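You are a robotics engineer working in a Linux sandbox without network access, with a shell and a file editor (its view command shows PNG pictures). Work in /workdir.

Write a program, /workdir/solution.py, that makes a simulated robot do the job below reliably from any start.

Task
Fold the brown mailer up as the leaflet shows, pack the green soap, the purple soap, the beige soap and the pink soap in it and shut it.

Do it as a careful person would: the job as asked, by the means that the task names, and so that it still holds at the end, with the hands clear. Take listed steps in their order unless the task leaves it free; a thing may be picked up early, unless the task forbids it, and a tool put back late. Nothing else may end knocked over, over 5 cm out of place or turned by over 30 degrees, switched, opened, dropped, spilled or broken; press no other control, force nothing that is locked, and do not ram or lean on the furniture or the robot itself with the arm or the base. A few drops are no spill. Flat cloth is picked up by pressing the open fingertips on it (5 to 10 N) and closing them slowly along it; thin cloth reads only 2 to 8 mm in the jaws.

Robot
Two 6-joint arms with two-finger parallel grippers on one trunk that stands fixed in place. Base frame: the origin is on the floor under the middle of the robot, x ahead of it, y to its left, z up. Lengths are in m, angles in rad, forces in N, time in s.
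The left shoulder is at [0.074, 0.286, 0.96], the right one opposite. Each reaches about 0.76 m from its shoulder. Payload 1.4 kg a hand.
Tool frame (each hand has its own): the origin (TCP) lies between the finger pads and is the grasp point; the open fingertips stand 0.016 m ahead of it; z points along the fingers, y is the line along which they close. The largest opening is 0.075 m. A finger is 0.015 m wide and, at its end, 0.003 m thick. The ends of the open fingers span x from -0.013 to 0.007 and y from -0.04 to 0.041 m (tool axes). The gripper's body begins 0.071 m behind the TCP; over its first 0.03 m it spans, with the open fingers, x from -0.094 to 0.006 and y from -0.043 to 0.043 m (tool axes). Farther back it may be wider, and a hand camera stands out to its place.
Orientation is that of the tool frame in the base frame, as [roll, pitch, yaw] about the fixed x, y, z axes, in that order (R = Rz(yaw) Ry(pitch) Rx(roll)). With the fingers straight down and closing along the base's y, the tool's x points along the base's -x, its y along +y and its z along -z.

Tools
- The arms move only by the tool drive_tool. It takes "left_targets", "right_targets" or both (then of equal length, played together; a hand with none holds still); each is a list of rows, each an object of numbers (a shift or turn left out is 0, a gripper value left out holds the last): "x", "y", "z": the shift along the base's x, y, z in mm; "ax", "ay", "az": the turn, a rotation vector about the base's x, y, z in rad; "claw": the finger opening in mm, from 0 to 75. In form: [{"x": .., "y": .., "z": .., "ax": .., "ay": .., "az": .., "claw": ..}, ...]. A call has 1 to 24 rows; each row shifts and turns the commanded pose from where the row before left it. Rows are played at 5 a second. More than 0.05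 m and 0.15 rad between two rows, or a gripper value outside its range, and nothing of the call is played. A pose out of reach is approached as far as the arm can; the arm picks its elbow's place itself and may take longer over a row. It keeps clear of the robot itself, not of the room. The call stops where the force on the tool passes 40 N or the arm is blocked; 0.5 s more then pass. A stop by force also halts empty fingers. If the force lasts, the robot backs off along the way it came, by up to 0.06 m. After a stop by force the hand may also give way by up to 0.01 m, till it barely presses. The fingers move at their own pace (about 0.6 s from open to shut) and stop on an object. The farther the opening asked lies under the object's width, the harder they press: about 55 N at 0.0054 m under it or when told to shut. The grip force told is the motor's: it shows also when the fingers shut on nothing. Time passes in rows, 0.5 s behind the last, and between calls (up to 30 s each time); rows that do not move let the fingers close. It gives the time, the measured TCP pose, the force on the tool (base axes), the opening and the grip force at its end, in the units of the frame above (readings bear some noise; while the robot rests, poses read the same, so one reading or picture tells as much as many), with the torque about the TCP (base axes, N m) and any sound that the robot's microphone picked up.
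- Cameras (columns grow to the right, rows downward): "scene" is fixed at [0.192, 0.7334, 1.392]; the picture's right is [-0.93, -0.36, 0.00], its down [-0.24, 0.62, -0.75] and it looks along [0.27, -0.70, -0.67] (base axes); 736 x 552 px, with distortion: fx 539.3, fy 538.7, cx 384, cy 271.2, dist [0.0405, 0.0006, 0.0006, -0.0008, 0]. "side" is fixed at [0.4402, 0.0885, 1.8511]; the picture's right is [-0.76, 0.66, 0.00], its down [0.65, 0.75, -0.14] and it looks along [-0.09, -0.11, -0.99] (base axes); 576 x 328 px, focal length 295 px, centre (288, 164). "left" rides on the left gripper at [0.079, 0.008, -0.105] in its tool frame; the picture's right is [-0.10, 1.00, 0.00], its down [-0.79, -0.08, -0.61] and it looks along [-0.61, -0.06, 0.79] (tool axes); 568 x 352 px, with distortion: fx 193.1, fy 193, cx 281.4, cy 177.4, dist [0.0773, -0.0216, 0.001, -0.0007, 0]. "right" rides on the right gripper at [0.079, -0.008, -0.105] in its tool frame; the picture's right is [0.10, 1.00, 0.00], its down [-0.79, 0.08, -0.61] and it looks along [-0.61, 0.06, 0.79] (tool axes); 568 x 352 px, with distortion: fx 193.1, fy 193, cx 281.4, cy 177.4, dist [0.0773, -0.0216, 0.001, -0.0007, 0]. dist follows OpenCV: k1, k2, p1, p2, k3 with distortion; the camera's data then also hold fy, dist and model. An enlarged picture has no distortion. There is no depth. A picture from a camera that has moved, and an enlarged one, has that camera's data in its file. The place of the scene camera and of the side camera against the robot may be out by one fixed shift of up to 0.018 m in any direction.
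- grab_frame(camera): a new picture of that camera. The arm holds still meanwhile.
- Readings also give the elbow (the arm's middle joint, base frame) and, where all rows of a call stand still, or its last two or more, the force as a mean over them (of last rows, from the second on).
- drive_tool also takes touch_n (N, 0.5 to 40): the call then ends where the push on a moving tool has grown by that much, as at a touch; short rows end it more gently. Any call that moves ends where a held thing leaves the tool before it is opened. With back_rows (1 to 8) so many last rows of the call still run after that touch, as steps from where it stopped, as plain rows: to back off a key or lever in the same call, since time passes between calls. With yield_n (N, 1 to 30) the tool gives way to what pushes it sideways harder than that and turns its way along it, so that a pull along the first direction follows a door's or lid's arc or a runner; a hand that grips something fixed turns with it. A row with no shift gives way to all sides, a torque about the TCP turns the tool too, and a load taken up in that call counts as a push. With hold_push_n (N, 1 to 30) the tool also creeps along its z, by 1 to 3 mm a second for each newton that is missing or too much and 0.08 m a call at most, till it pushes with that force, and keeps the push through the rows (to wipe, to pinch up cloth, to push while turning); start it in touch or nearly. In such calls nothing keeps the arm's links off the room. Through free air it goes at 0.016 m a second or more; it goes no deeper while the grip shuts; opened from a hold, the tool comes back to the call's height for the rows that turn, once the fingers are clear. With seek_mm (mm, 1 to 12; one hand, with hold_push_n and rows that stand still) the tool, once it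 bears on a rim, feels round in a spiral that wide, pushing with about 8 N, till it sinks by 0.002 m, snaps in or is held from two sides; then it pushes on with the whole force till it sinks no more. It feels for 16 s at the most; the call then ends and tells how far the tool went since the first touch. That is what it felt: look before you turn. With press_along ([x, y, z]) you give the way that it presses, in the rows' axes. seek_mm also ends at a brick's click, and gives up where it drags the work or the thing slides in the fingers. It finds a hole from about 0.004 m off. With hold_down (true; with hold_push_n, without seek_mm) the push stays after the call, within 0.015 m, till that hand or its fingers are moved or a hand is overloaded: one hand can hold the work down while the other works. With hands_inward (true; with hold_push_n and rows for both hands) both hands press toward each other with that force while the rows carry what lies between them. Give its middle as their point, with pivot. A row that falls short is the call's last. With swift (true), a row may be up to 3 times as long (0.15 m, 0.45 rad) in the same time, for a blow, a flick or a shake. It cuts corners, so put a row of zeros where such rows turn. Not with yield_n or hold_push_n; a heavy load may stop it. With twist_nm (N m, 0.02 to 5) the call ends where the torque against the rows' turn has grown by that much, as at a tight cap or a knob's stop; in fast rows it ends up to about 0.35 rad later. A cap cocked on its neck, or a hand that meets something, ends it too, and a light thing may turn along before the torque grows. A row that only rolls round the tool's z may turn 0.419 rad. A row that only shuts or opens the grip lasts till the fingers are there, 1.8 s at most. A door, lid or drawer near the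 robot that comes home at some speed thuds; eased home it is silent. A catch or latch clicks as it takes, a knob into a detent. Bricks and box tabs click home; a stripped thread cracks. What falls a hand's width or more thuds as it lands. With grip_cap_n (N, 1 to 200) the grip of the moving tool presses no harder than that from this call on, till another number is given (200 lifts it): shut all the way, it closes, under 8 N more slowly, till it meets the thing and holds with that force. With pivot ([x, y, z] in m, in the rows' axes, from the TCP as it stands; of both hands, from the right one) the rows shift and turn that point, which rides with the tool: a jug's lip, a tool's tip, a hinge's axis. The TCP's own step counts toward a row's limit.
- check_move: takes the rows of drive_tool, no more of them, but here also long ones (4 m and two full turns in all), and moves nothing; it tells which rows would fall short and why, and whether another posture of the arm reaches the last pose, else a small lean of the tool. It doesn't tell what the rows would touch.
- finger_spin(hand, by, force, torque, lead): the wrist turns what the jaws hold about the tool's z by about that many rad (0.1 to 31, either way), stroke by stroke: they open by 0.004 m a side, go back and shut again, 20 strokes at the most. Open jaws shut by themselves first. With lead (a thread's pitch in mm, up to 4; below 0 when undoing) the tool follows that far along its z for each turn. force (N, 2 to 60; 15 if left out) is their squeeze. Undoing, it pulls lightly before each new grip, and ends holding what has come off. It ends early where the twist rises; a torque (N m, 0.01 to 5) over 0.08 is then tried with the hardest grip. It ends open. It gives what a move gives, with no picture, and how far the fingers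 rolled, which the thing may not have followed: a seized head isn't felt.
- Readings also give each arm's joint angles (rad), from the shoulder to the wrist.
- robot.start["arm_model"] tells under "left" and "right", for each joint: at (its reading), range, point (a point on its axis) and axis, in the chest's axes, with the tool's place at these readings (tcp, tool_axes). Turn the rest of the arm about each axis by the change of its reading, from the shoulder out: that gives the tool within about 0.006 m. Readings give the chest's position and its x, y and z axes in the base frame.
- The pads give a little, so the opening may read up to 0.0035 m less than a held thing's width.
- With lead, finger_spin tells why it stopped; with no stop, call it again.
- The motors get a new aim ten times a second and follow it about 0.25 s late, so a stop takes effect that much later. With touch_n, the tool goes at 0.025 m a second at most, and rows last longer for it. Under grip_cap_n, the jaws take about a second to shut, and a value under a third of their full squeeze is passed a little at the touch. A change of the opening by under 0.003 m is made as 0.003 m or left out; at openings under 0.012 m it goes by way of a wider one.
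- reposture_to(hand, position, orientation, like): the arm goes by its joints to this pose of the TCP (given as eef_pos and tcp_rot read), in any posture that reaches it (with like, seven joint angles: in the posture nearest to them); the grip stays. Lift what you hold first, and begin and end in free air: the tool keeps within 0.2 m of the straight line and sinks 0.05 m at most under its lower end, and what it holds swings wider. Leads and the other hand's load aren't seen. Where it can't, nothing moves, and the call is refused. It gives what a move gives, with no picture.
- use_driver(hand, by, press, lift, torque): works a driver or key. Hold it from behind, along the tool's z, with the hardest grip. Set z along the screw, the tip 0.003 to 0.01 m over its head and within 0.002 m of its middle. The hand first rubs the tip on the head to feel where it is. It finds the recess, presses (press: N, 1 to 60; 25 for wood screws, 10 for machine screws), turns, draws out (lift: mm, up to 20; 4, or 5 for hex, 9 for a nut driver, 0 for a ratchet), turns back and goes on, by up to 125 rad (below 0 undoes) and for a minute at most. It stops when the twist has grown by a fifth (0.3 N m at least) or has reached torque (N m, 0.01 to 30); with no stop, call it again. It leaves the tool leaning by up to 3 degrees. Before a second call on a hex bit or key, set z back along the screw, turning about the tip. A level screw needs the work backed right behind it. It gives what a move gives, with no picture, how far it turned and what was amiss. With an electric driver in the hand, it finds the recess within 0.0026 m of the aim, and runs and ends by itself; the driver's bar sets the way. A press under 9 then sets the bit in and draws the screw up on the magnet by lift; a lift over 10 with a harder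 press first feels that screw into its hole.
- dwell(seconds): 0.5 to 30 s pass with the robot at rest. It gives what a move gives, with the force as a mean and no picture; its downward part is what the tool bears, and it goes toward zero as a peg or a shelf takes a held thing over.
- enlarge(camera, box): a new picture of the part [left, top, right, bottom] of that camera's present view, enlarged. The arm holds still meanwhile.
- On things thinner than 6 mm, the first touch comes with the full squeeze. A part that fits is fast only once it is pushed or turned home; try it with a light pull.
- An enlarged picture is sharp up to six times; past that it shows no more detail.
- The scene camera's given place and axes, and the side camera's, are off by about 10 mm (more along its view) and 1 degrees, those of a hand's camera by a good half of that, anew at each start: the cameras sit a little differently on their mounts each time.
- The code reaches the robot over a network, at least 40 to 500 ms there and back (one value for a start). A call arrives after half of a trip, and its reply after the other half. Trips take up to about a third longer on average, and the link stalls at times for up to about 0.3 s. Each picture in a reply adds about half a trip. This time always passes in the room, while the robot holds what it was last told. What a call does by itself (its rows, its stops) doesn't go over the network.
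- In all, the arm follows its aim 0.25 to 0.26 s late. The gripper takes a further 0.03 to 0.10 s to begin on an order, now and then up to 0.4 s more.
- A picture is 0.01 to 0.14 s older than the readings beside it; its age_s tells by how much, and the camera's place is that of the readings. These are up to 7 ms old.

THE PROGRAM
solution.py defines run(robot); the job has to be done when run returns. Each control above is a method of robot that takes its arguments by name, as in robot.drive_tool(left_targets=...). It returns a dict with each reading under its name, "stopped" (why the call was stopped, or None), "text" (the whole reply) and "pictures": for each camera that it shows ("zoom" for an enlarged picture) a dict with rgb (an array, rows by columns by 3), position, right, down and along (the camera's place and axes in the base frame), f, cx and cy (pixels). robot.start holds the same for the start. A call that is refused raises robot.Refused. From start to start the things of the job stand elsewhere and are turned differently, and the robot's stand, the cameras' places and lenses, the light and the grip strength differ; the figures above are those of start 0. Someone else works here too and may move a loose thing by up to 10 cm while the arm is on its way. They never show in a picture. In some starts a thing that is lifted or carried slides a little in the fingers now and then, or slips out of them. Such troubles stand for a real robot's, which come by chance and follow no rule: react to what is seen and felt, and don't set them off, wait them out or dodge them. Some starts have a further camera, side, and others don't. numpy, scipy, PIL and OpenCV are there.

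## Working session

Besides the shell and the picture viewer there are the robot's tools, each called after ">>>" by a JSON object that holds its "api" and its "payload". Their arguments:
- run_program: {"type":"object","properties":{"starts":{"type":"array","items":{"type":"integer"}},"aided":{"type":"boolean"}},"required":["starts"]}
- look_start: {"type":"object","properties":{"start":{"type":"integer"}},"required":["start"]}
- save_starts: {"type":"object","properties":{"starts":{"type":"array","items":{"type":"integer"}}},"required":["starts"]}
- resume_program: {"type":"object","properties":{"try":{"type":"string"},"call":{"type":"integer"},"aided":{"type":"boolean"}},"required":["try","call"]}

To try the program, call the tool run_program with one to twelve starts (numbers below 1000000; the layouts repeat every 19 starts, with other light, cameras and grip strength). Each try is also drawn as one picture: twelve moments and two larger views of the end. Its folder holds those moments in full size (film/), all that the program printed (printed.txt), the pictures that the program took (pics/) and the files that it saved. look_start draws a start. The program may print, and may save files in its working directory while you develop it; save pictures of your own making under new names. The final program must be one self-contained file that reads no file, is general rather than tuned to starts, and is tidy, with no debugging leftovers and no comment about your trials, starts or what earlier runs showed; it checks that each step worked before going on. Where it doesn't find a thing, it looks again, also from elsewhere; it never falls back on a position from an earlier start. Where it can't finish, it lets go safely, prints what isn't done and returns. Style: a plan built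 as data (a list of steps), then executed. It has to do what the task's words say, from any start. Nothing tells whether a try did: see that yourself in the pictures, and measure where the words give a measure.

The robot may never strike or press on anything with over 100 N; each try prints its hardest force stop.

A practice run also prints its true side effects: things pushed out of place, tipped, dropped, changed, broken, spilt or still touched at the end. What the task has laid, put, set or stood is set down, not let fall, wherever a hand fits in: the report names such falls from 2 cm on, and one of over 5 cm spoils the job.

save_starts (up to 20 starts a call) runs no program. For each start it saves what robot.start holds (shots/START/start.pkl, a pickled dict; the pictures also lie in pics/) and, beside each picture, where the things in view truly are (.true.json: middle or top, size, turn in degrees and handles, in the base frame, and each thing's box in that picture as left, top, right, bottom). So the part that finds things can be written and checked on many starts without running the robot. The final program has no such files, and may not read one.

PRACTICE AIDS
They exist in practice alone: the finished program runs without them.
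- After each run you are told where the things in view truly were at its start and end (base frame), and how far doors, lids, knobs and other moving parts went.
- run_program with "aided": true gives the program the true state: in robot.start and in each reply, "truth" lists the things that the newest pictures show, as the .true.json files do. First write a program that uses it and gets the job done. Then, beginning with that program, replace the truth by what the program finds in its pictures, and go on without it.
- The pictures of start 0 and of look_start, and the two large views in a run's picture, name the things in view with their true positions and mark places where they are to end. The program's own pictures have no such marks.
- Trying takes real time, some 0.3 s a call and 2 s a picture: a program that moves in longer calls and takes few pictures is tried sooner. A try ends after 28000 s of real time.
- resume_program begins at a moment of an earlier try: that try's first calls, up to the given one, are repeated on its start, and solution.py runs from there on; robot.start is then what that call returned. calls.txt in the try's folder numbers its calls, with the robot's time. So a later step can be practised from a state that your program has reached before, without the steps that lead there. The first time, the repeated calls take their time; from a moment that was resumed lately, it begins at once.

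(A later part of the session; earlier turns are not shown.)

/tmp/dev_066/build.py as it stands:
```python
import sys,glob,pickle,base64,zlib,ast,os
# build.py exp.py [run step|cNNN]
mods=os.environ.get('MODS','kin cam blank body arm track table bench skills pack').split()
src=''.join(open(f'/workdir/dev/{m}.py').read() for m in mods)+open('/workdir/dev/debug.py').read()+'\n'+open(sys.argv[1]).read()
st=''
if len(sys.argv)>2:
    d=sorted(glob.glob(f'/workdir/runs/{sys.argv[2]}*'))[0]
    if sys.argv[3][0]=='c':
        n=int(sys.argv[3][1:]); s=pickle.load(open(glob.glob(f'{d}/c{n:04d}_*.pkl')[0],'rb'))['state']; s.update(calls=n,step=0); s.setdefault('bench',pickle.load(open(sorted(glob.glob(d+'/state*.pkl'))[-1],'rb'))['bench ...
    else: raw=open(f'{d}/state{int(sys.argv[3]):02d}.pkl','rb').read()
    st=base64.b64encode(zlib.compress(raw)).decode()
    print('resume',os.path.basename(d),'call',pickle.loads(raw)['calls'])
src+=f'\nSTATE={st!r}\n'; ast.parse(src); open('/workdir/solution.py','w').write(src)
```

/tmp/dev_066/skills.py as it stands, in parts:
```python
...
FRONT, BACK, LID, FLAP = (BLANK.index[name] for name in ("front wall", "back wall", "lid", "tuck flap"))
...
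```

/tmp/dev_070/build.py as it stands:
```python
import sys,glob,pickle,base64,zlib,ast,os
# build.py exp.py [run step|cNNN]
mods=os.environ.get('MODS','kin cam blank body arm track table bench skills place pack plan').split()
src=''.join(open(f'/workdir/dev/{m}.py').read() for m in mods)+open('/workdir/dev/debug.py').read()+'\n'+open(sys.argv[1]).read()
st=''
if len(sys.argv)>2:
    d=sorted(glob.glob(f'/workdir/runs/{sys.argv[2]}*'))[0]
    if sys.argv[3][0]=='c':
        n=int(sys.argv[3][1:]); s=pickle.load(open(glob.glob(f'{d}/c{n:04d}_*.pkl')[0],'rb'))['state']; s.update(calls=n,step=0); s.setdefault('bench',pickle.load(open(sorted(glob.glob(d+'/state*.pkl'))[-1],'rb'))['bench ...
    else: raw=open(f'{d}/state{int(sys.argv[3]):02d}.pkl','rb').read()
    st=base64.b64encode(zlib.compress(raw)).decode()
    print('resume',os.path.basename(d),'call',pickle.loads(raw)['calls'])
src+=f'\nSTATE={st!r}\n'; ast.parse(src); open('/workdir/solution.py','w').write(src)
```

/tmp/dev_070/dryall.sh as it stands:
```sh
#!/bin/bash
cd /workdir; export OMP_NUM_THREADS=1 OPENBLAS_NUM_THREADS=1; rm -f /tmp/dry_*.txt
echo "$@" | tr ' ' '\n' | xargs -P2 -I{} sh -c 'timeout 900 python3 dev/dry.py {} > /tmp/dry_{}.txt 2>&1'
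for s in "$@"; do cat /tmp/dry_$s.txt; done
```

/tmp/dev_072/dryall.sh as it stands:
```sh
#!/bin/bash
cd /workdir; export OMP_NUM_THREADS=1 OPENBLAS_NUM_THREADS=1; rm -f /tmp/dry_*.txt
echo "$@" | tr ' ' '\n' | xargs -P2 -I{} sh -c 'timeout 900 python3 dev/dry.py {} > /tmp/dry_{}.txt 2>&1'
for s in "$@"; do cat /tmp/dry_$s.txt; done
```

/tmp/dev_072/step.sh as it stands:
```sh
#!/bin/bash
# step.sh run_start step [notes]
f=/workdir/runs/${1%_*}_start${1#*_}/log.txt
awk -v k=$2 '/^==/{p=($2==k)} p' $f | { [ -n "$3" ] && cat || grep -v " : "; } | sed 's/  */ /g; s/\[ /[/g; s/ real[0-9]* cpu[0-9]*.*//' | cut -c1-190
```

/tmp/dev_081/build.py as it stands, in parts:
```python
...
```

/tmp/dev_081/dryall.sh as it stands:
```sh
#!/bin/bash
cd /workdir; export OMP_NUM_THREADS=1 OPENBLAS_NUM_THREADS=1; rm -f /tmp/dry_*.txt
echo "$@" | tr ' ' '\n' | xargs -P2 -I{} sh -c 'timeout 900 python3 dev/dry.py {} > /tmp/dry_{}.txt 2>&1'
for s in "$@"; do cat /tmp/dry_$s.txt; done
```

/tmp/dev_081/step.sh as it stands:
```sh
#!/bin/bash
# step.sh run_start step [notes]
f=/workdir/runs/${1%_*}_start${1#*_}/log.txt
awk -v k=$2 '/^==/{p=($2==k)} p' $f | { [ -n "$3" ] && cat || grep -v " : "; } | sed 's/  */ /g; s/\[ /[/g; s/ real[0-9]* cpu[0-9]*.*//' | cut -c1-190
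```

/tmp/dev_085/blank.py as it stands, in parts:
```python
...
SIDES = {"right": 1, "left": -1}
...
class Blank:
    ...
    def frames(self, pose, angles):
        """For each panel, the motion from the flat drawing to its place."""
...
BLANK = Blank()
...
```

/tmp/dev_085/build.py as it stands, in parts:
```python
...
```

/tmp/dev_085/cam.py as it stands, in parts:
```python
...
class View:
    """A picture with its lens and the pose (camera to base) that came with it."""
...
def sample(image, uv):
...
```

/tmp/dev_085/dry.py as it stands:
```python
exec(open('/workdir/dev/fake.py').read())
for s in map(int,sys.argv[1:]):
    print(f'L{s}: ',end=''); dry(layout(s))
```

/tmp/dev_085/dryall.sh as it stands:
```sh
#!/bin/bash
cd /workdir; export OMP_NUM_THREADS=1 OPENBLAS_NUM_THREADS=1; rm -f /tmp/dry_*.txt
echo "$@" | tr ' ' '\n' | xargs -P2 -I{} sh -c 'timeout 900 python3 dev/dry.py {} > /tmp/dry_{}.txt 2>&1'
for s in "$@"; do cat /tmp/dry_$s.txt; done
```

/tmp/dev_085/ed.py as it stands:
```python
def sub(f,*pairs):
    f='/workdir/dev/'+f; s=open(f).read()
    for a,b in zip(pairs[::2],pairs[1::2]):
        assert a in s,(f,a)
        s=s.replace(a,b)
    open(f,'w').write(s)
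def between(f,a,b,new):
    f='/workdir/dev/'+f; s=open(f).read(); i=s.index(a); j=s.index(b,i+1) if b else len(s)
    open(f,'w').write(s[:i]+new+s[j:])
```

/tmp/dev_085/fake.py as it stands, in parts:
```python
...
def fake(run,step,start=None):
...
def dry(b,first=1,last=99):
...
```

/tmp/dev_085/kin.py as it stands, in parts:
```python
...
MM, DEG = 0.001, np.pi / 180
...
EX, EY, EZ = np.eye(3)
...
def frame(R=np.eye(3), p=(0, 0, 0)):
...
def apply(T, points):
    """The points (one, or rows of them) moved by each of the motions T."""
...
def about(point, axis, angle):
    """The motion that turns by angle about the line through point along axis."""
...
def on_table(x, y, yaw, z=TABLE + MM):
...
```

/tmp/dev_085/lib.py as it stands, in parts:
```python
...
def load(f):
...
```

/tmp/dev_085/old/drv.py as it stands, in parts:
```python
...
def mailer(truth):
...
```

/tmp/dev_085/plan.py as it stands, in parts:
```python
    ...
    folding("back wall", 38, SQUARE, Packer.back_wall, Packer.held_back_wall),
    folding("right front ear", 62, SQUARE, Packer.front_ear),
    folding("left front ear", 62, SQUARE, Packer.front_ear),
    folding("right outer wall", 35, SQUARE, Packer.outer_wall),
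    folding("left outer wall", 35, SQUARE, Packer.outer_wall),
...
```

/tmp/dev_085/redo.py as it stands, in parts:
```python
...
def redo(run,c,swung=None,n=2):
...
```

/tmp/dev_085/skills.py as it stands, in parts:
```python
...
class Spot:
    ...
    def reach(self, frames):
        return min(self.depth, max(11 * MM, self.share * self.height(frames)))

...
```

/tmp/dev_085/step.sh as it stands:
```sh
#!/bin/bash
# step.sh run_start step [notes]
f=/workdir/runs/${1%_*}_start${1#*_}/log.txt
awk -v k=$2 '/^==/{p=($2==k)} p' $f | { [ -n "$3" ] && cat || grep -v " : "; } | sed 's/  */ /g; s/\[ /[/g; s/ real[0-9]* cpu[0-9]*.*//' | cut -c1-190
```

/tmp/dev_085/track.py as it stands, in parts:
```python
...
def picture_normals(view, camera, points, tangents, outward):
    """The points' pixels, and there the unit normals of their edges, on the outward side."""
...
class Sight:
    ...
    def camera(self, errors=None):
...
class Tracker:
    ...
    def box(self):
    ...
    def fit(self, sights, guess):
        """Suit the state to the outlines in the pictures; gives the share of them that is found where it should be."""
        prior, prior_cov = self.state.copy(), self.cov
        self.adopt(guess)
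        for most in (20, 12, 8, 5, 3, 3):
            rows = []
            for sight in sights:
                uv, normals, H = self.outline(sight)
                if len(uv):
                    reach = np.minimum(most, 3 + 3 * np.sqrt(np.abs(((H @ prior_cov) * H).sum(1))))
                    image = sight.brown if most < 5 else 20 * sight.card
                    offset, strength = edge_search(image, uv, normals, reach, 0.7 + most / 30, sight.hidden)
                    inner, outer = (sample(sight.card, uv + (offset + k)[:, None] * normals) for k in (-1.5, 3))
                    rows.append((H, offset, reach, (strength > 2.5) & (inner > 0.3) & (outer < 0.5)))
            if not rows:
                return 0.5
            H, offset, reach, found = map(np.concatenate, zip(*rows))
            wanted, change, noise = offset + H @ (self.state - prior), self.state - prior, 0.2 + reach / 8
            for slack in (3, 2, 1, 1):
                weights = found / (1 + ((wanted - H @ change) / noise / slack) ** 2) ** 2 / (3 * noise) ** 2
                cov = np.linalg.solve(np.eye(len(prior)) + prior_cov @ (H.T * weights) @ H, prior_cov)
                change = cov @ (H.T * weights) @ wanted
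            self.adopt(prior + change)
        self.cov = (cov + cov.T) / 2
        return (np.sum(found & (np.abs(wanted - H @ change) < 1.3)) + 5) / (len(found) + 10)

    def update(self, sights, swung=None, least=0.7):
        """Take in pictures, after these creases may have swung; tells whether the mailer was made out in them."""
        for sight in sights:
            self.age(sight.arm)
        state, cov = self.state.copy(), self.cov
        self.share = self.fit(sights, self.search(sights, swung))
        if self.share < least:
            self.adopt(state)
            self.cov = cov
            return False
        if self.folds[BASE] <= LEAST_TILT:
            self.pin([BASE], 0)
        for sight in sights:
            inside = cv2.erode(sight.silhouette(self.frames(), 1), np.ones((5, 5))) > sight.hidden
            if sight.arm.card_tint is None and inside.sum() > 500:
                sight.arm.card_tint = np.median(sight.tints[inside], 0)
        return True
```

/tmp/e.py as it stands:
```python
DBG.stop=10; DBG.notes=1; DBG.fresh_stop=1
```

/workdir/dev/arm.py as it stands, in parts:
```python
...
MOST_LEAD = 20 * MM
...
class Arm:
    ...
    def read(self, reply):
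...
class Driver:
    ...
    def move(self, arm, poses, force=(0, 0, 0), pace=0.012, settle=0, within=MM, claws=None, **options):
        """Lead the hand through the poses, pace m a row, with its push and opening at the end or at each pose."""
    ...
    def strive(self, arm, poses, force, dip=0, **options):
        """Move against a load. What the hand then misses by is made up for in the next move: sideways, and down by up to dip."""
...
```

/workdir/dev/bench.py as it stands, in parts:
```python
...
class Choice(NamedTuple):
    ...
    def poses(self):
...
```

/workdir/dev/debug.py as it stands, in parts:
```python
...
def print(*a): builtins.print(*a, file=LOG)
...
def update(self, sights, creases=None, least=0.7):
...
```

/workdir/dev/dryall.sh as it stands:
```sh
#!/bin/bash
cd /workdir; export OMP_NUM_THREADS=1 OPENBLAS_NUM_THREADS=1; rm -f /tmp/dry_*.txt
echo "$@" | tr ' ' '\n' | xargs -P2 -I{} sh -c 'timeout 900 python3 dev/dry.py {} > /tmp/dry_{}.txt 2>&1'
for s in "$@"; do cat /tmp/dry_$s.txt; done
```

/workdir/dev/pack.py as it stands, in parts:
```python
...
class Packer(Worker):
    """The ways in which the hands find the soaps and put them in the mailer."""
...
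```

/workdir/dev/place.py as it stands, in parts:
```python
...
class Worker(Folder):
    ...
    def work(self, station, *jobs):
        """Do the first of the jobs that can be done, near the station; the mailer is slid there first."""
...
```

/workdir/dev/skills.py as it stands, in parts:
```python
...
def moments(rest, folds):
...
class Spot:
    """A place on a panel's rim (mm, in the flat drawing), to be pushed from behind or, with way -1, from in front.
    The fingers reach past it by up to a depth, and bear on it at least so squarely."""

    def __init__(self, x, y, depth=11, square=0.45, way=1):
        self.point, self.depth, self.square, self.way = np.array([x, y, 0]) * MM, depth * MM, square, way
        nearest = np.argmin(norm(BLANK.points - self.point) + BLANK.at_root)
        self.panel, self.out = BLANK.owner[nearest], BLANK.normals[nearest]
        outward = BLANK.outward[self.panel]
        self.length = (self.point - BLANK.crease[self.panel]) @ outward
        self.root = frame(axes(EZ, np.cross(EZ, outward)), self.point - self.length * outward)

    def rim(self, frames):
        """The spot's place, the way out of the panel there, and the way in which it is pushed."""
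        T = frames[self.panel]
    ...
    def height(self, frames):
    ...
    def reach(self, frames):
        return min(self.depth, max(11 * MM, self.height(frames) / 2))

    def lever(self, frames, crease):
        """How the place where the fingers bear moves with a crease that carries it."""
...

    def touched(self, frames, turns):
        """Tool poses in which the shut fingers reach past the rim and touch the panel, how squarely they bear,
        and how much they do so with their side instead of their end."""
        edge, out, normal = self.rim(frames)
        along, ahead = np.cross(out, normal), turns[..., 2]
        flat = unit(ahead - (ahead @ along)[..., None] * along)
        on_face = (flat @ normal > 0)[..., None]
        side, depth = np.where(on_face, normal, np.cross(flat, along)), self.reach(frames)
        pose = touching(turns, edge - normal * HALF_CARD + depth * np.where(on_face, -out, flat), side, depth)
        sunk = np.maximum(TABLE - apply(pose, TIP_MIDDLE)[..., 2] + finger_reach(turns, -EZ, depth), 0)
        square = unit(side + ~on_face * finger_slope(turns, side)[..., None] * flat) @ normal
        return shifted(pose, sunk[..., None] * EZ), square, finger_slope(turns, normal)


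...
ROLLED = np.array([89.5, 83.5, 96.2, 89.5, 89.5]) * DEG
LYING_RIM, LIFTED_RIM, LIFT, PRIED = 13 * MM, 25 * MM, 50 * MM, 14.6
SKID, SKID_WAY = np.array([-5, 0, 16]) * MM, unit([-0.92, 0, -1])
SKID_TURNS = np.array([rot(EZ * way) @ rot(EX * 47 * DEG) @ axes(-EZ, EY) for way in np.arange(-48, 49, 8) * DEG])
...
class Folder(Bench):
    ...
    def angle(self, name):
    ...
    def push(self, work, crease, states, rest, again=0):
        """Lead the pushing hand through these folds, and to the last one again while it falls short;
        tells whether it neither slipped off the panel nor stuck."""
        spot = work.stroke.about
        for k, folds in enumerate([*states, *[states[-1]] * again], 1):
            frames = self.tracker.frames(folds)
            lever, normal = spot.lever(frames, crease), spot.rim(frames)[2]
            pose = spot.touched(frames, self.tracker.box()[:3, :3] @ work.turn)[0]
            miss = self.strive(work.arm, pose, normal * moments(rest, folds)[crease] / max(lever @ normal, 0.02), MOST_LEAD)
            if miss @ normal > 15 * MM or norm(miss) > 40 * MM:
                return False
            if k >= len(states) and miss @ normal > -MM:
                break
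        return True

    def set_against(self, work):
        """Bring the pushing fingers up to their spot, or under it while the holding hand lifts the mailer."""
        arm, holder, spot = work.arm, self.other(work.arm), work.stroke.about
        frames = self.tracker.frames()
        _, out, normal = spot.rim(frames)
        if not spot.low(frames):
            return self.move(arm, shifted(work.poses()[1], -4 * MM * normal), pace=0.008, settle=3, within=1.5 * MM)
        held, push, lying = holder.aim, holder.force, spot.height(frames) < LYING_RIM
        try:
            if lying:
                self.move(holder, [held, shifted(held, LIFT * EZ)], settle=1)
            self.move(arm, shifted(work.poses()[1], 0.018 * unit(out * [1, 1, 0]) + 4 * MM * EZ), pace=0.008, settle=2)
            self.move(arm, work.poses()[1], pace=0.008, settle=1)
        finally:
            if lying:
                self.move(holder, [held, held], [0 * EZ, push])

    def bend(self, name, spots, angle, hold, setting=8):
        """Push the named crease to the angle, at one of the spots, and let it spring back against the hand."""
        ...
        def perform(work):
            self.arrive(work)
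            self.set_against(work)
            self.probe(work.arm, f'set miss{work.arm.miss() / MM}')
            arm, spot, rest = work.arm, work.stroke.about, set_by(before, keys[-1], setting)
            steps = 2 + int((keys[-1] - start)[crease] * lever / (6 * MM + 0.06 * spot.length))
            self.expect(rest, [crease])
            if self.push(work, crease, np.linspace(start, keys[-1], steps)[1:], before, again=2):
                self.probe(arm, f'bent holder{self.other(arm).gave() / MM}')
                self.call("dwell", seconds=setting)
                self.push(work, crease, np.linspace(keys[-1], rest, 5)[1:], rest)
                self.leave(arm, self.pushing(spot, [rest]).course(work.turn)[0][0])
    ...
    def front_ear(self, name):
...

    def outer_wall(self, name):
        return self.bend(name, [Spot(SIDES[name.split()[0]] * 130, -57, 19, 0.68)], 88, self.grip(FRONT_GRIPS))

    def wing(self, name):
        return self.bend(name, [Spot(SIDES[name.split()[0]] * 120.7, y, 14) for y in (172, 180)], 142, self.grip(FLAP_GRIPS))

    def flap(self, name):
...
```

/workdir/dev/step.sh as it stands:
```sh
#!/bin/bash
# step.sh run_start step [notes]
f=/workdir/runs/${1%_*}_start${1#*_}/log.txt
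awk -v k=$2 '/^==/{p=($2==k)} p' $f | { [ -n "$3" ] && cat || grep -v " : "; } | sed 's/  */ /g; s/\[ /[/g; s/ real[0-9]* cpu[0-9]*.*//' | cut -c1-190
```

```bash
cd /workdir; export OMP_NUM_THREADS=1 OPENBLAS_NUM_THREADS=1; cat > /tmp/t7.py <<'E'
exec(open('/workdir/dev/fake.py').read())
D=pickle.load(open('/tmp/ears1.pkl','rb'))+pickle.load(open('/tmp/ears2.pkl','rb'))
A=np.arange(-12,141,2)*DEG
def curve(d,ear):
    st=d['state']; box=on_table(*st[34:37]); folds=st[37:].copy(); own=(BLANK.owner==ear)&~BLANK.at_root&(np.abs(BLANK.points[:,1])>0.07)
    T=[]
    for a in A: folds[ear]=a; T.append(BLANK.frames(box,folds)[ear])
    T=np.array(T); P=apply(T,BLANK.points[own]); al=apply(frame(T[:,:3,:3]),np.cross(BLANK.normals[own],EZ)); ou=apply(frame(T[:,:3,:3]),BLANK.normals[own])
    tot=0;n=0
    for rgb,hid,cam,vd in d['S']:
        v=View.__new__(View); v.__dict__.update(vd); light=np.log(cv2.GaussianBlur(rgb.astype(np.float32).mean(2),(0,0),0.8)+8)
        uv,nr=picture_normals(v,cam,P.reshape(-1,3),al.reshape(-1,3),ou.reshape(-1,3))
        c=sample(light,uv+2.5*nr)-sample(light,uv-0.5*nr); seen=sample(hid.astype(np.float32),uv)<0.1
        tot=tot+(np.clip(c,-0.2,0.2)*seen).reshape(len(A),-1).mean(1); n=n+seen.reshape(len(A),-1).mean(1)
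    return tot/0.2,n
for d in D:
    o=''
    for nm in ('right front ear','left front ear'):
        e=BLANK.index[nm]; c,n=curve(d,e); est=d['state'][37+e]; i=c.argmax(); j=np.abs(A-est)<6*DEG
        o+=f" | t{d['truth'].get(nm,np.nan):4.0f} e{est/DEG:4.0f}:{c[j].max():5.2f} b{A[i]/DEG:4.0f}:{c[i]:5.2f} 2nd{c[np.abs(A-A[i])>15*DEG].max():5.2f} n{n[i]:.1f}"+('*' if abs(A[i]/DEG-d['truth'].get(nm,np.nan))>8 else ' ')
    if d['k']>5: print(d['run'][9:],d['k'],o)
E
python3 /tmp/t7.py
```

```text
33 6  | t  67 e  83: 0.62 b  66: 1.80 2nd 0.77 n1.9  | t nan e  -1: 1.40 b  -2: 1.40 2nd 0.41 n1.7 
33 7  | t  49 e  83: 0.45 b  48: 1.79 2nd 0.55 n1.8  | t  85 e  84: 1.09 b  84: 1.09 2nd 0.73 n2.0 
33 8  | t  65 e  83: 0.28 b  64: 0.93 2nd 0.55 n1.8  | t  85 e  84: 1.05 b  86: 1.05 2nd 0.65 n2.0 
33 8  | t  65 e  83: 0.20 b  62: 0.97 2nd 0.48 n1.5  | t  85 e  84: 0.98 b  84: 0.98 2nd 0.81 n1.8 
33 8  | t  65 e  83: 0.17 b  -6: 0.73 2nd 0.71 n1.0* | t nan e  84: 0.65 b  92: 0.75 2nd 0.66 n1.6 
33 8  | t  49 e  83: 0.26 b  44: 0.71 2nd 0.46 n1.3  | t  85 e  84: 0.63 b  92: 0.67 2nd 0.54 n1.5 
33 8  | t  48 e  83: 0.13 b  44: 0.75 2nd 0.50 n1.3  | t  85 e  84: 0.66 b  90: 0.71 2nd 0.64 n1.6 
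33 8  | t  65 e  82: 0.25 b  62: 0.75 2nd 0.44 n1.4  | t  85 e  84: 0.64 b  84: 0.64 2nd 0.64 n1.4 
25 6  | t nan e  84: 1.33 b  84: 1.33 2nd 0.86 n2.0  | t -13 e  -0: 0.36 b -12: 0.96 2nd 0.38 n1.0 
25 7  | t nan e  84: 1.22 b  84: 1.22 2nd 0.90 n2.0  | t  87 e  85: 1.00 b  86: 1.00 2nd 0.47 n1.0 
25 8  | t nan e  84: 1.30 b  82: 1.30 2nd 0.67 n2.0  | t  87 e  85: 0.95 b  88: 0.95 2nd 0.55 n0.9 
25 9  | t nan e  85: 1.29 b  84: 1.29 2nd 1.16 n2.0  | t  87 e  86: 0.86 b  84: 0.86 2nd 0.57 n1.2 
34 6  | t  90 e  87: 1.39 b  90: 1.39 2nd 0.70 n1.5  | t nan e  -0: 0.07 b -12: 0.96 2nd 0.28 n1.0 
34 7  | t  90 e  88: 1.49 b  90: 1.49 2nd 0.71 n1.6  | t  85 e  84: 1.00 b  86: 1.00 2nd 0.54 n1.0 
34 8  | t  90 e  88: 0.73 b 138: 0.84 2nd 0.79 n1.3* | t  85 e  84: 0.55 b  84: 0.55 2nd 0.44 n1.4 
34 9  | t nan e  88: 0.88 b  86: 0.88 2nd 0.87 n2.0  | t  85 e  84: 1.25 b  84: 1.25 2nd 0.58 n1.7 
34 9  | t nan e  88: 0.84 b 140: 0.85 2nd 0.84 n2.0  | t  85 e  84: 0.96 b  84: 0.96 2nd 0.59 n1.4 
37 6  | t nan e -13: 1.82 b -12: 1.82 2nd 0.50 n2.0  | t -13 e -13: 1.00 b -12: 1.00 2nd 0.36 n1.0 
37 6  | t  88 e  84: 1.17 b  88: 1.17 2nd 0.68 n2.0  | t -13 e -13: 0.99 b -12: 0.99 2nd 0.36 n1.0 
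37 7  | t nan e  84: 1.14 b  88: 1.14 2nd 0.68 n2.0  | t  93 e  87: 0.99 b  94: 1.00 2nd 0.50 n1.0 
37 8  | t nan e  84: 1.18 b  88: 1.18 2nd 0.76 n2.0  | t  92 e  88: 1.22 b  92: 1.22 2nd 0.64 n1.3 
37 8  | t nan e  84: 1.19 b  88: 1.19 2nd 0.71 n2.0  | t  92 e  89: 1.27 b  92: 1.27 2nd 0.60 n1.3 
37 8  | t nan e  84: 1.16 b  86: 1.16 2nd 0.81 n2.0  | t  92 e  89: 1.00 b  94: 1.00 2nd 0.49 n1.0 
37 9  | t nan e  84: 1.21 b  86: 1.21 2nd 0.79 n2.0  | t  92 e  90: 0.79 b  90: 0.79 2nd 0.49 n1.0 
30 6  | t  86 e  84: 1.31 b  86: 1.31 2nd 0.78 n2.0  | t  -1 e   0: 1.31 b  -2: 1.31 2nd 0.60 n1.3 
30 7  | t  86 e  85: 1.42 b  84: 1.42 2nd 0.80 n2.0  | t  86 e  86: 0.81 b  90: 0.81 2nd 0.55 n1.3 
30 8  | t nan e  86: 1.30 b  82: 1.30 2nd 0.86 n2.0  | t  86 e  86: 1.34 b  86: 1.34 2nd 0.55 n2.0 
30 9  | t nan e  86: 1.42 b  82: 1.42 2nd 0.61 n2.0  | t  86 e  86: 0.47 b 122: 0.63 2nd 0.55 n2.0*
33 8  | t  49 e  83: 0.59 b  48: 1.57 2nd 0.64 n2.0  | t  85 e  84: 0.63 b  84: 0.63 2nd 0.29 n0.6 
33 8  | t  50 e  83: 0.62 b  48: 1.52 2nd 0.67 n2.0  | t  85 e  84: 0.36 b  84: 0.36 2nd 0.30 n0.8 
33 8  | t  65 e  83: 0.76 b  60: 1.29 2nd 0.78 n1.6  | t  85 e  84: 0.78 b  86: 0.78 2nd 0.39 n0.9 
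33 8  | t  79 e  83: 1.11 b  76: 1.11 2nd 0.61 n1.6  | t  85 e  84: 0.44 b  86: 0.44 2nd 0.35 n0.8 
33 9  | t nan e  83: 0.76 b  66: 1.09 2nd 0.87 n2.0  | t  85 e  85: 1.20 b  84: 1.20 2nd 0.49 n1.3 
33 9  | t nan e  83: 0.97 b  64: 0.98 2nd 0.98 n2.0  | t  85 e  85: 1.46 b  82: 1.46 2nd 0.78 n1.8 
42 6  | t  86 e  86: 1.53 b  86: 1.53 2nd 0.58 n2.0  | t  -1 e   0: 0.00 b 130: 0.13 2nd 0.07 n0.7*
42 7  | t  86 e  87: 1.57 b  86: 1.57 2nd 0.55 n2.0  | t  83 e  84: 0.49 b  84: 0.49 2nd 0.29 n0.5 
42 8  | t  86 e  87: 1.35 b  80: 1.35 2nd 0.63 n2.0  | t  83 e  84: 0.16 b  94: 0.23 2nd 0.14 n0.4*
42 9  | t nan e  87: 0.61 b  80: 0.67 2nd 0.51 n1.6  | t nan e  85: 1.00 b  82: 1.00 2nd 0.50 n1.6 
42 9  | t nan e  86: 0.37 b 138: 0.69 2nd 0.50 n1.7  | t nan e  85: 0.73 b  78: 0.86 2nd 0.69 n1.7 
47 6  | t  89 e  87: 1.39 b  90: 1.39 2nd 0.66 n2.0  | t  -1 e   0: 1.00 b  -4: 1.00 2nd 0.43 n1.0 
47 7  | t  89 e  88: 1.32 b  90: 1.32 2nd 0.68 n2.0  | t  86 e  86: 0.98 b  88: 0.98 2nd 0.42 n1.0 
47 8  | t  89 e  88: 1.11 b  86: 1.11 2nd 0.63 n1.9  | t  86 e  86: 0.86 b  84: 0.86 2nd 0.49 n1.2 
47 9  | t  89 e  89: 1.06 b  86: 1.06 2nd 0.62 n1.9  | t  86 e  86: 1.34 b  86: 1.34 2nd 0.67 n2.0 
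47 9  | t nan e  89: 1.15 b  84: 1.15 2nd 0.76 n2.0  | t nan e  86: 1.00 b  84: 1.00 2nd 0.67 n2.0 
48 6  | t nan e  84: 1.30 b  86: 1.30 2nd 0.67 n2.0  | t  -1 e   0: 1.00 b  -4: 1.00 2nd 0.34 n1.0 
48 7  | t nan e  85: 1.26 b  86: 1.26 2nd 0.67 n2.0  | t  89 e  86: 1.37 b  88: 1.37 2nd 0.53 n1.4 
48 8  | t nan e  85: 1.28 b  86: 1.28 2nd 0.67 n2.0  | t  89 e  88: 1.26 b  90: 1.26 2nd 0.52 n1.3 
48 8  | t nan e  85: 1.27 b  82: 1.27 2nd 0.84 n2.0  | t  89 e  89: 1.00 b  90: 1.00 2nd 0.47 n1.0 
48 9  | t nan e  85: 1.26 b  82: 1.26 2nd 0.72 n2.0  | t  89 e  88: 0.97 b  86: 0.97 2nd 0.63 n1.2 
32 6  | t nan e  84: 1.11 b  96: 1.54 2nd 0.71 n2.0  | t -14 e -13: 0.90 b -12: 0.90 2nd 0.34 n1.1 
32 7  | t nan e  84: 0.78 b 102: 1.37 2nd 0.78 n2.0  | t  88 e  87: 1.52 b  88: 1.52 2nd 0.52 n1.7 
32 8  | t nan e  84: 0.87 b  98: 1.45 2nd 0.77 n2.0  | t  88 e  88: 1.32 b  86: 1.32 2nd 0.48 n1.5 
32 8  | t nan e  84: 0.46 b 110: 1.16 2nd 0.83 n2.0  | t  88 e  88: 1.38 b  86: 1.38 2nd 0.46 n1.6 
32 9  | t nan e  84: 0.46 b 106: 1.14 2nd 0.96 n2.0  | t  88 e  88: 1.46 b  86: 1.46 2nd 0.52 n1.6 
32 9  | t nan e  85: 0.51 b 104: 1.19 2nd 0.98 n2.0  | t  88 e  88: 1.39 b  86: 1.39 2nd 0.65 n1.6 
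39 6  | t nan e  84: 1.29 b  86: 1.29 2nd 0.84 n2.0  | t  -6 e  -6: 1.00 b -10: 1.00 2nd 0.49 n1.0 
39 7  | t nan e  84: 1.26 b  86: 1.26 2nd 0.86 n2.0  | t  90 e  88: 1.40 b  90: 1.40 2nd 0.65 n1.5 
39 8  | t nan e  84: 1.23 b  86: 1.23 2nd 0.78 n2.0  | t  90 e  90: 0.93 b  92: 0.93 2nd 0.47 n1.0 
39 8  | t nan e  84: 1.28 b  84: 1.28 2nd 0.97 n2.0  | t  90 e  91: 1.16 b  90: 1.16 2nd 0.46 n1.3 
39 8  | t nan e  85: 1.30 b  84: 1.30 2nd 0.84 n2.0  | t  90 e  91: 1.06 b  88: 1.06 2nd 0.51 n1.3 
39 8  | t nan e  85: 1.31 b  84: 1.31 2nd 0.81 n2.0  | t  89 e  91: 1.16 b  90: 1.16 2nd 0.56 n1.3 
```

```bash
cd /workdir; dev/step.sh 087_39 8 1 | grep -A12 "set miss"; dev/step.sh 087_39 9 1 | grep -A12 "set miss"; dev/step.sh 086_33 9 1 | grep -A12 "set miss"; for s in 25 34 37 30 42 47 48; do dev/step.sh 085_$s 18 | grep "set miss"; dev/step.sh 085_$s 19 | grep "set miss"; done | cut -c1-110
```

```text
 c421 . set miss[-2.5 -2.9 -6.7] tip[131.5 -50.1 8.1] w0.0 g39 F[0 0 0] row=0(18)
 c422 : miss[-2.3 -3.8 -3.8] lead[0. 0. 0.]
 c423 : miss[-0.9 -5.4 -6. ] lead[1.4 2.3 0. ]
 c424 : miss[-3.6 1.8 0.6] lead[1.9 5.5 0. ]
 c425 : miss[-2.1 1.9 2. ] lead[4.1 4.4 -0.4]
 c426 : miss[-2.8 1.2 3.6] lead[5.3 3.3 -1.6]
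 c427 . bent holder[1. -3. -0.] tip[95.7 -35.6 49.2] w0.0 g40 F[-5 6 -4] rbe=87(90) rfe=85(90) row=51(90) M(399,134,0,-70,0)
 c429 : miss[-2.7 0.8 3.2] lead[7. 2.6 -3.7]
 c430 : miss[1.1 0.6 -1. ] lead[8.7 2.1 -5.6]
 c431 : miss[3.3 1.7 0.4] lead[8. 1.7 -5. ]
 c432 : miss[4.9 -0.3 -4.4] lead[6.1 0.7 -5.3]
 c441 survey 0.89 d6.7 rbe=87(86) rfe=86(87) row=51(50)
 c484 . set miss[-5.1 4.2 -6.7] tip[-134. -53.9 3.1] w0.0 g39 F[-1 0 -2] low=0(13)
 c485 : miss[-1.8 -7.6 -10.7] lead[0. 0. 0.]
 c486 : miss[-2. -6. -10.9] lead[1.1 4.6 0. ]
 c487 : miss[2.6 -1.8 -8.1] lead[2.2 8.1 0. ]
 c488 : miss[8.2 -0.5 -5. ] lead[0.7 9.2 0. ]
 c489 : miss[5.7 5.7 0.4] lead[-4.3 9.5 0. ]
 c490 . bent holder[3.9 -1.1 -0. ] tip[-89.7 -29.4 43.2] w0.0 g39 F[5 7 -6] low=51(88) M(465,63,0,-94,0)
 c492 : miss[2.7 3. 5. ] lead[-7.7 6.1 -0.3]
 c493 : miss[-0.6 2.9 -0.7] lead[-9.3 4.3 -3.2]
 c494 : miss[-4.8 0.3 0. ] lead[-8.9 2.6 -2.8]
 c495 : miss[-5.3 4.3 -1.8] lead[-6.1 2.4 -2.8]
 c505 survey 0.88 d8.9 bw=43 low=49(49)
 c590 . set miss[0.4 0. -1. ] tip[-129.6 -47.5 13.4] w0.0 g40 F[-2 -5 3] low=0(25) M(397,134,2,-109,1)
 c591 : miss[4.3 -3.1 -4.7] lead[0. 0. 0.]
 c592 : miss[2.2 -1.9 -6.2] lead[-2.6 1.8 0. ]
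 c593 : miss[5.1 -2.6 -4.5] lead[-3.9 3. 0. ]
 c594 : miss[2.1 1.7 -4.6] lead[-7. 4.5 0. ]
 c595 : miss[5.9 -4.2 -4.9] lead[-8.2 3.5 0. ]
 c596 . bent holder[1.8 3.9 -0. ] tip[-95.1 -42.4 37.5] w0.0 g39 F[1 -2 1] lbe=87(90) lfe=85(90) low=51(90)
 c598 : miss[-3.7 2.2 -0.9] lead[-11.8 6. 0. ]
 c599 : miss[-5.3 2.5 -1.4] lead[-9.5 4.7 0. ]
 c600 : miss[-2.9 0.6 -1.2] lead[-6.4 3.2 0. ]
 c601 : miss[-4.5 1.2 -1.8] lead[-4.6 2.8 0. ]
 c610 survey 0.89 d5.2 fw=79 bw=41 lfe=85(85) low=51(50) M(399,131,0,-110,0)
 c1126 . set miss[1.1 1.3 2.2] tip[115.8 79.5 116.4] w0.0 g42 F[1 -1 1]
 c1189 . set miss[-0.9 -0.2 0.5] tip[-106.6 62.3 116.1] w0.0 g43 F[2 1 1]
 c887 . set miss[0.4 -1.2 -0.5] tip[110.2 70.5 116.3] w0.0 g42 F[-2 0 0]
 c925 . set miss[-0.6 -0.2 -1. ] tip[-107.7 65. 114.6] w0.0 g37 F[3 1 0] lwg=1(3)
 c1120 . set miss[0.3 -0.5 -0.1] tip[112.1 72.9 116.1] w0.0 g40 F[-3 2 -1]
 c1160 . set miss[-0.3 0.5 1.2] tip[-107.9 66. 115.4] w0.0 g39 F[2 0 1]
 c899 . set miss[-0. 0.3 -1.7] tip[116.9 82.6 111.5] w0.0 g44 F[2 -2 2]
 c946 . set miss[1.4 0.5 1.7] tip[-108.7 65.4 116.6] w0.0 g44 F[2 2 -1]
 c920 . set miss[0.1 -0.3 1.9] tip[115.8 74.4 118. ] w0.0 g41 F[-1 1 0]
 c964 . set miss[-3.4 2.1 -6.5] tip[-125.4 81.6 117.9] w0.0 g24 F[2 0 4]
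 c931 . set miss[-1. 1.3 -0.6] tip[108.5 73.2 115.3] w0.0 g44 F[3 -2 3] tf=1(3)
 c972 . set miss[-0.5 -0.2 -0.5] tip[-107.1 67.5 114.4] w0.0 g44 F[3 2 0]
 c914 . set miss[-0.1 0.7 0.8] tip[115.8 77.9 115.4] w0.0 g11 F[-2 1 0]
 c956 . set miss[-0.1 0.2 1.1] tip[-107.5 68.2 115.8] w0.0 g44 F[1 0 0]
```

```bash
cd /workdir; export OMP_NUM_THREADS=1 OPENBLAS_NUM_THREADS=1; cat > /tmp/ed6.py <<'E'
exec(open('/workdir/dev/ed.py').read())
sub('skills.py',
'''    The fingers reach past it by up to a depth, and bear on it at least so squarely."""

    def __init__(self, x, y, depth=11, square=0.45, way=1):
        self.point, self.depth, self.square, self.way = np.array([x, y, 0]) * MM, depth * MM, square, way
''','''    The fingers reach past it by a share of its height, up to a depth, and bear on it at least so squarely."""

    def __init__(self, x, y, depth=11, share=0.5, square=0.45, way=1):
        self.point, self.depth = np.array([x, y, 0]) * MM, depth * MM
        self.share, self.square, self.way = share, square, way
''',
"self.height(frames) / 2","self.share * self.height(frames)",
"-57, 19, 0.68)","-57, 19, 0.7, 0.68)",
'''    def touched(self, frames, turns):''','''    def push(self, frames, crease, moment):
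        """The force that bends a crease that carries the spot with this moment."""
        normal = self.rim(frames)[2]
        return normal * moment / max(self.lever(frames, crease) @ normal, 0.02)

    def touched(self, frames, turns):''',
'''            lever, normal = spot.lever(frames, crease), spot.rim(frames)[2]
            pose = spot.touched(frames, self.tracker.box()[:3, :3] @ work.turn)[0]
            miss = self.strive(work.arm, pose, normal * moments(rest, folds)[crease] / max(lever @ normal, 0.02), MOST_LEAD)
''','''            pose, normal = spot.touched(frames, self.tracker.box()[:3, :3] @ work.turn)[0], spot.rim(frames)[2]
            miss = self.strive(work.arm, pose, spot.push(frames, crease, moments(rest, folds)[crease]), MOST_LEAD)
''',
'''    def set_against(self, work):
        """Bring the pushing fingers up to their spot, or under it while the holding hand lifts the mailer."""''',
'''    def set_against(self, work, load):
        """Bring the pushing fingers up to their spot, or under it while the holding hand lifts the mailer and lays that load on them."""''',
'''            self.move(arm, work.poses()[1], pace=0.008, settle=1)
        finally:''','''            self.move(arm, work.poses()[1], pace=0.008, settle=1)
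            if lying:
                self.move(arm, arm.aim, load)
        finally:''',
"self.set_against(work)\n","self.set_against(work, work.stroke.about.push(self.tracker.frames(start), crease, moments(before, start)[crease]))\n",
'''    def outer_wall(self, name):
        return self.bend(name, [Spot(SIDES[name.split()[0]] * 130,''','''    def outer_wall(self, name):
        """A front ear that has been knocked outward would be in the way, and is folded again first."""
        side = name.split()[0]
        if self.angle(f"{side} front ear") < FRONT_EAR_IN and self.angle(name) < 12:
            return self.front_ear(f"{side} front ear")
        return self.bend(name, [Spot(SIDES[side] * 130,''',
"LYING_RIM, LIFTED_RIM, LIFT, PRIED = 13 * MM, 25 * MM, 50 * MM, 14.6\n","LYING_RIM, LIFTED_RIM, LIFT = 13 * MM, 25 * MM, 50 * MM\nPRIED, FRONT_EAR_IN = 14.6, 72\n")
sub('plan.py','front ear", 62,','front ear", FRONT_EAR_IN,','SQUARE, Packer.outer_wall)','SQUARE, Packer.outer_wall, tries=7)')
sub('track.py','''    def update(self, sights''','''    def gauge(self, sights, ear):
        """A standing ear is mostly seen against other card, and has no outline there; it shows by its dark upper rim."""
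        own = (BLANK.owner == ear) & ~BLANK.at_root & (np.abs(BLANK.points[:, 1]) > 0.07)
        angles, contrast = np.arange(-12, 141, 2) * DEG, 0
        frames = np.array([self.frames(np.where(np.arange(len(self.folds)) == ear, angle, self.folds))[ear] for angle in angles])
        points = apply(frames, BLANK.points[own]).reshape(-1, 3)
        along, outward = (apply(frame(frames[:, :3, :3]), ways).reshape(-1, 3) for ways in (np.cross(BLANK.normals[own], EZ), BLANK.normals[own]))
        for sight in sights:
            light = np.log(cv2.GaussianBlur(sight.view.rgb.mean(2), (0, 0), 0.8) + 8)
            uv, normals = picture_normals(sight.view, sight.camera(), points, along, outward)
            rise = np.clip((sample(light, uv + 2.5 * normals) - sample(light, uv - 0.5 * normals)) / 0.2, -1, 1)
            contrast += (rise * (sample(sight.hidden, uv) < 0.1)).reshape(len(angles), -1).mean(1)
        best = angles[contrast.argmax()]
        if contrast.max() > max(0.75, 1.4 * contrast[np.abs(angles - best) > 15 * DEG].max()):
            self.folds[ear] = best

    def update(self, sights''',
'''        for sight in sights:
            inside = cv2.erode(''','''        for side in SIDES if swung is not None and self.folds[FRONT] > 60 * DEG else ():
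            if self.folds[BLANK.index[f"{side} outer wall"]] < 25 * DEG:
                self.gauge(sights, BLANK.index[f"{side} front ear"])
        for sight in sights:
            inside = cv2.erode(''')
E
python3 /tmp/ed6.py; cat > /tmp/t8.py <<'E'
exec(open('/workdir/dev/redo.py').read())
for run,c in (('085_start33',364),('085_start33',410),('085_start39',381),('085_start33',323)):
    t0=time.time(); redo(run,c); print(time.time()-t0)
b=fake('085',13,33); b.tracker.folds[BLANK.index['right front ear']]=49*DEG; dry(b,8,10)
b=fake('085',13,33); b.tracker.folds[BLANK.index['right front ear']]=67*DEG; dry(b,8,10)
E
python3 /tmp/t8.py
```

```text
364 [339.1 128.6 -43. ] [ 0 85 43  0 -1 85 84  0  0  0  0 87 -1  0  1  0  0] -> True 0.89 [337.6 127.9 -42.6] [ 0 85 42  0 -1 85 66  0  0  0  0 86 -2  0  1  0  0]
0.5684764385223389
410 [327.7 135.5 -42.9] [ 0 85 42  0 -1 85 83  0  0  0  0 86 84  0  1  0  0] -> True 0.89 [328.2 133.8 -43.2] [ 0 84 38  0 -1 85 48  0  0  0  0 87 84  0  1  0  0]
0.5351216793060303
381 [ 349.2  112.  -101.5] [ 0 87 43  0  0 87 84  0  0  0  0 89 84  0  0  0  0] -> True 0.89 [ 346.7  112.5 -102. ] [ 0 87 43  0  0 87 86  0  0  0  0 89 90  0  0  0  0]
0.3972434997558594
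323 [341.1 127.  -42.4] [ 0 84 47  0 -1 86  0  0  0  0  0 87 -1  0  1  0  0] -> True 0.89 [337.2 127.5 -42.7] [ 0 85 43  0 -1 85  0  0  0  0  0 87 -4  0  1  0  0]
0.38109898567199707
8bc(37,13,-23)b 9C(39,13,-103)B ok
8bc(37,13,-23)b 9C(39,13,-103)B ok
```

```bash
cd /workdir; export OMP_NUM_THREADS=1 OPENBLAS_NUM_THREADS=1; grep -n "def gauge\|FRONT_EAR_IN\|def reposture\|def look_for" dev/*.py; dev/dryall.sh 6 7 13 15 18 1
```

```text
dev/arm.py:148:    def reposture(self, arm):
dev/pack.py:51:    def look_for(self, name, way):
dev/plan.py:49:    folding("right front ear", FRONT_EAR_IN, SQUARE, Packer.front_ear),
dev/plan.py:50:    folding("left front ear", FRONT_EAR_IN, SQUARE, Packer.front_ear),
dev/skills.py:90:PRIED, FRONT_EAR_IN = 14.6, 72
dev/skills.py:510:        if self.angle(f"{side} front ear") < FRONT_EAR_IN and self.angle(name) < 12:
dev/track.py:250:    def gauge(self, sights, ear):
L6: 1Pb 2 3C(42,16,-87)Pb 4PB 5H 6b 7B 8b 9C(44,12,-107)B 10c(44,12,-87)s 11s 12S 13S 14T 15C(48,14,-27)T 16T 17tC(46,12,-77)t 18b 19C(44,10,-97)B 20t 21C(46,12,-67)S 22t ok
L7: 1Pb 2C(37,22,-33)Pb 3 4PB 5C(37,18,-23)T 6C(41,24,-53)b 7C(43,26,-73)B 8C(37,26,-63)b 9C(43,18,-93)B 10C(45,18,-73)s 11s 12S 13S 14C(45,16,-43)t 15t 16T 17T 18C(43,16,-93)b 19B 20t 21C(45,14,-23)S 22t ok
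L13: 1Pb 2C(44,21,-86)Pb 3 4PB 5C(48,19,-26)T 6C(46,13,-116)b 7B 8C(44,19,-96)b 9B 10C(44,13,-86)s 11s 12S 13S 14C(46,11,-56)t 15t 16C(46,15,-56)tC(46,11,-56)t 17tt 18b 19C(44,11,-86)B 20t 21C(46,11,-56)S 22t ok
L15: 1PPb 2C(43,14,-95)b 3 4PB 5c(43,14,-75)H 6b 7B 8b 9C(43,6,-105)B 10c(43,6,-85)s 11s 12S 13S 14t 15t 16t 17t 18b 19B 20t 21C(45,8,-45)S 22t ok
L18: 1Pb 2 3C(36,16,-78)Pb 4PB 5H 6C(38,6,-98)b 7B 8c(38,20,-78)b 9C(40,8,-118)B 10c(38,6,-98)s 11s 12S 13S 14c(40,10,-48)t 15t 16tt 17C(40,14,-48)tt 18C(40,6,-88)b 19B 20t 21C(40,10,-38)S 22t ok
L1: 1Pb 2 3C(36,8,-99)Pb 4PB 5H 6b 7B 8c(36,12,-69)b 9C(42,6,-109)B 10c(42,6,-79)s 11s 12S 13S 14t 15t 16t 17t 18b 19B 20t 21C(42,8,-39)S 22t ok
```

```bash
cd /workdir; cat > /tmp/t9.py <<'E'
import glob,re,sys
res={}
for f in sorted(glob.glob('/workdir/runs/08[3-7]_*/log.txt')):
    L=open(f).read().split('\n== ')
    for a,b in zip(L,L[1:]):
        k,k2=int(a.lstrip('= ').split()[0]),int(b.split()[0])
        ms=[m for m in re.finditer(r'c\d+ (\w+) at\[.*?\] \w s(\S+) z.*?\](?: \| hold \w s(\S+))?$',a,re.M) if m[1]!='carry']
        if not ms: continue
        m=ms[-1]; grp={2:1,4:3,7:6,9:8,12:10,13:11,15:14,16:14,17:14,19:18}.get(k,k)
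        res.setdefault((grp,m[1]),[]).append((float(m[2]),m[3],k2>k))
for k in sorted(res):
    if k[1]=='pinch': continue
    print(k,' '.join(f"{s}"+(f"/{h}" if h and float(h)<2 else '')+('' if ok else 'X') for s,h,ok in sorted(res[k],key=lambda t:t[0])))
E
python3 /tmp/t9.py
```

```text
(1, 'bend') 1.3 1.6X 1.6 1.7 2.0 2.4 2.4 2.7X 3.4 3.4 3.5 3.7 3.7 3.8
(3, 'bend') 3.2 3.2 3.3 3.4 3.4 3.4X 3.5 3.6 3.7 3.7 3.7 3.7 3.7 3.7 3.7 3.7 3.8 3.8 4.1
(5, 'held_back_wall') -1.4X -0.9 -0.8X -0.3 -0.2 -0.2 -0.1 -0.1X -0.1 0.2
(6, 'bend') 1.0 2.7 3.5 3.5 3.5 3.6 3.7 3.7 3.8 3.8 3.8 3.9 4.0 4.0 4.0 4.0 4.1 4.1 4.1 4.1
(8, 'bend') 0.4X 0.5X 0.5X 0.6X 0.9 1.2X 1.2X 1.4 1.5X 1.6 2.0 2.0X 2.0 2.1X 2.2X 2.2 2.3X 2.3 2.4 2.5 2.6X 2.6X 2.8X 2.9 2.9X 2.9 2.9 3.0 3.0 3.1 3.1X 3.2 3.2 3.3X 3.3 3.4 3.4
(10, 'ironing') 0.4 0.4 0.6 0.6 0.8X 0.9 1.1 1.3 1.9 2.0 2.1 2.4 2.5 2.5 2.5 2.5 2.6
(11, 'rolling') 1.6 1.9 1.9 2.1 2.2X 2.3X 2.4 2.7X 2.7 2.7 2.7 2.7X 2.7 2.8X 2.8X 2.9 2.9 2.9 2.9 3.1
(18, 'bend') 1.9 3.4 3.5 3.6 3.7 3.7 3.8 3.8 4.0 4.0 4.1 4.1 4.1 4.1
(22, 'tuck') 4.1 4.1 4.1 4.1 4.1 4.1 4.1
```

```bash
cd /workdir; echo "DBG.stop=99; DBG.notes=1; DBG.probes=0" > /tmp/e.py; python3 dev/build.py /tmp/e.py
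```

```text
(no output)
```

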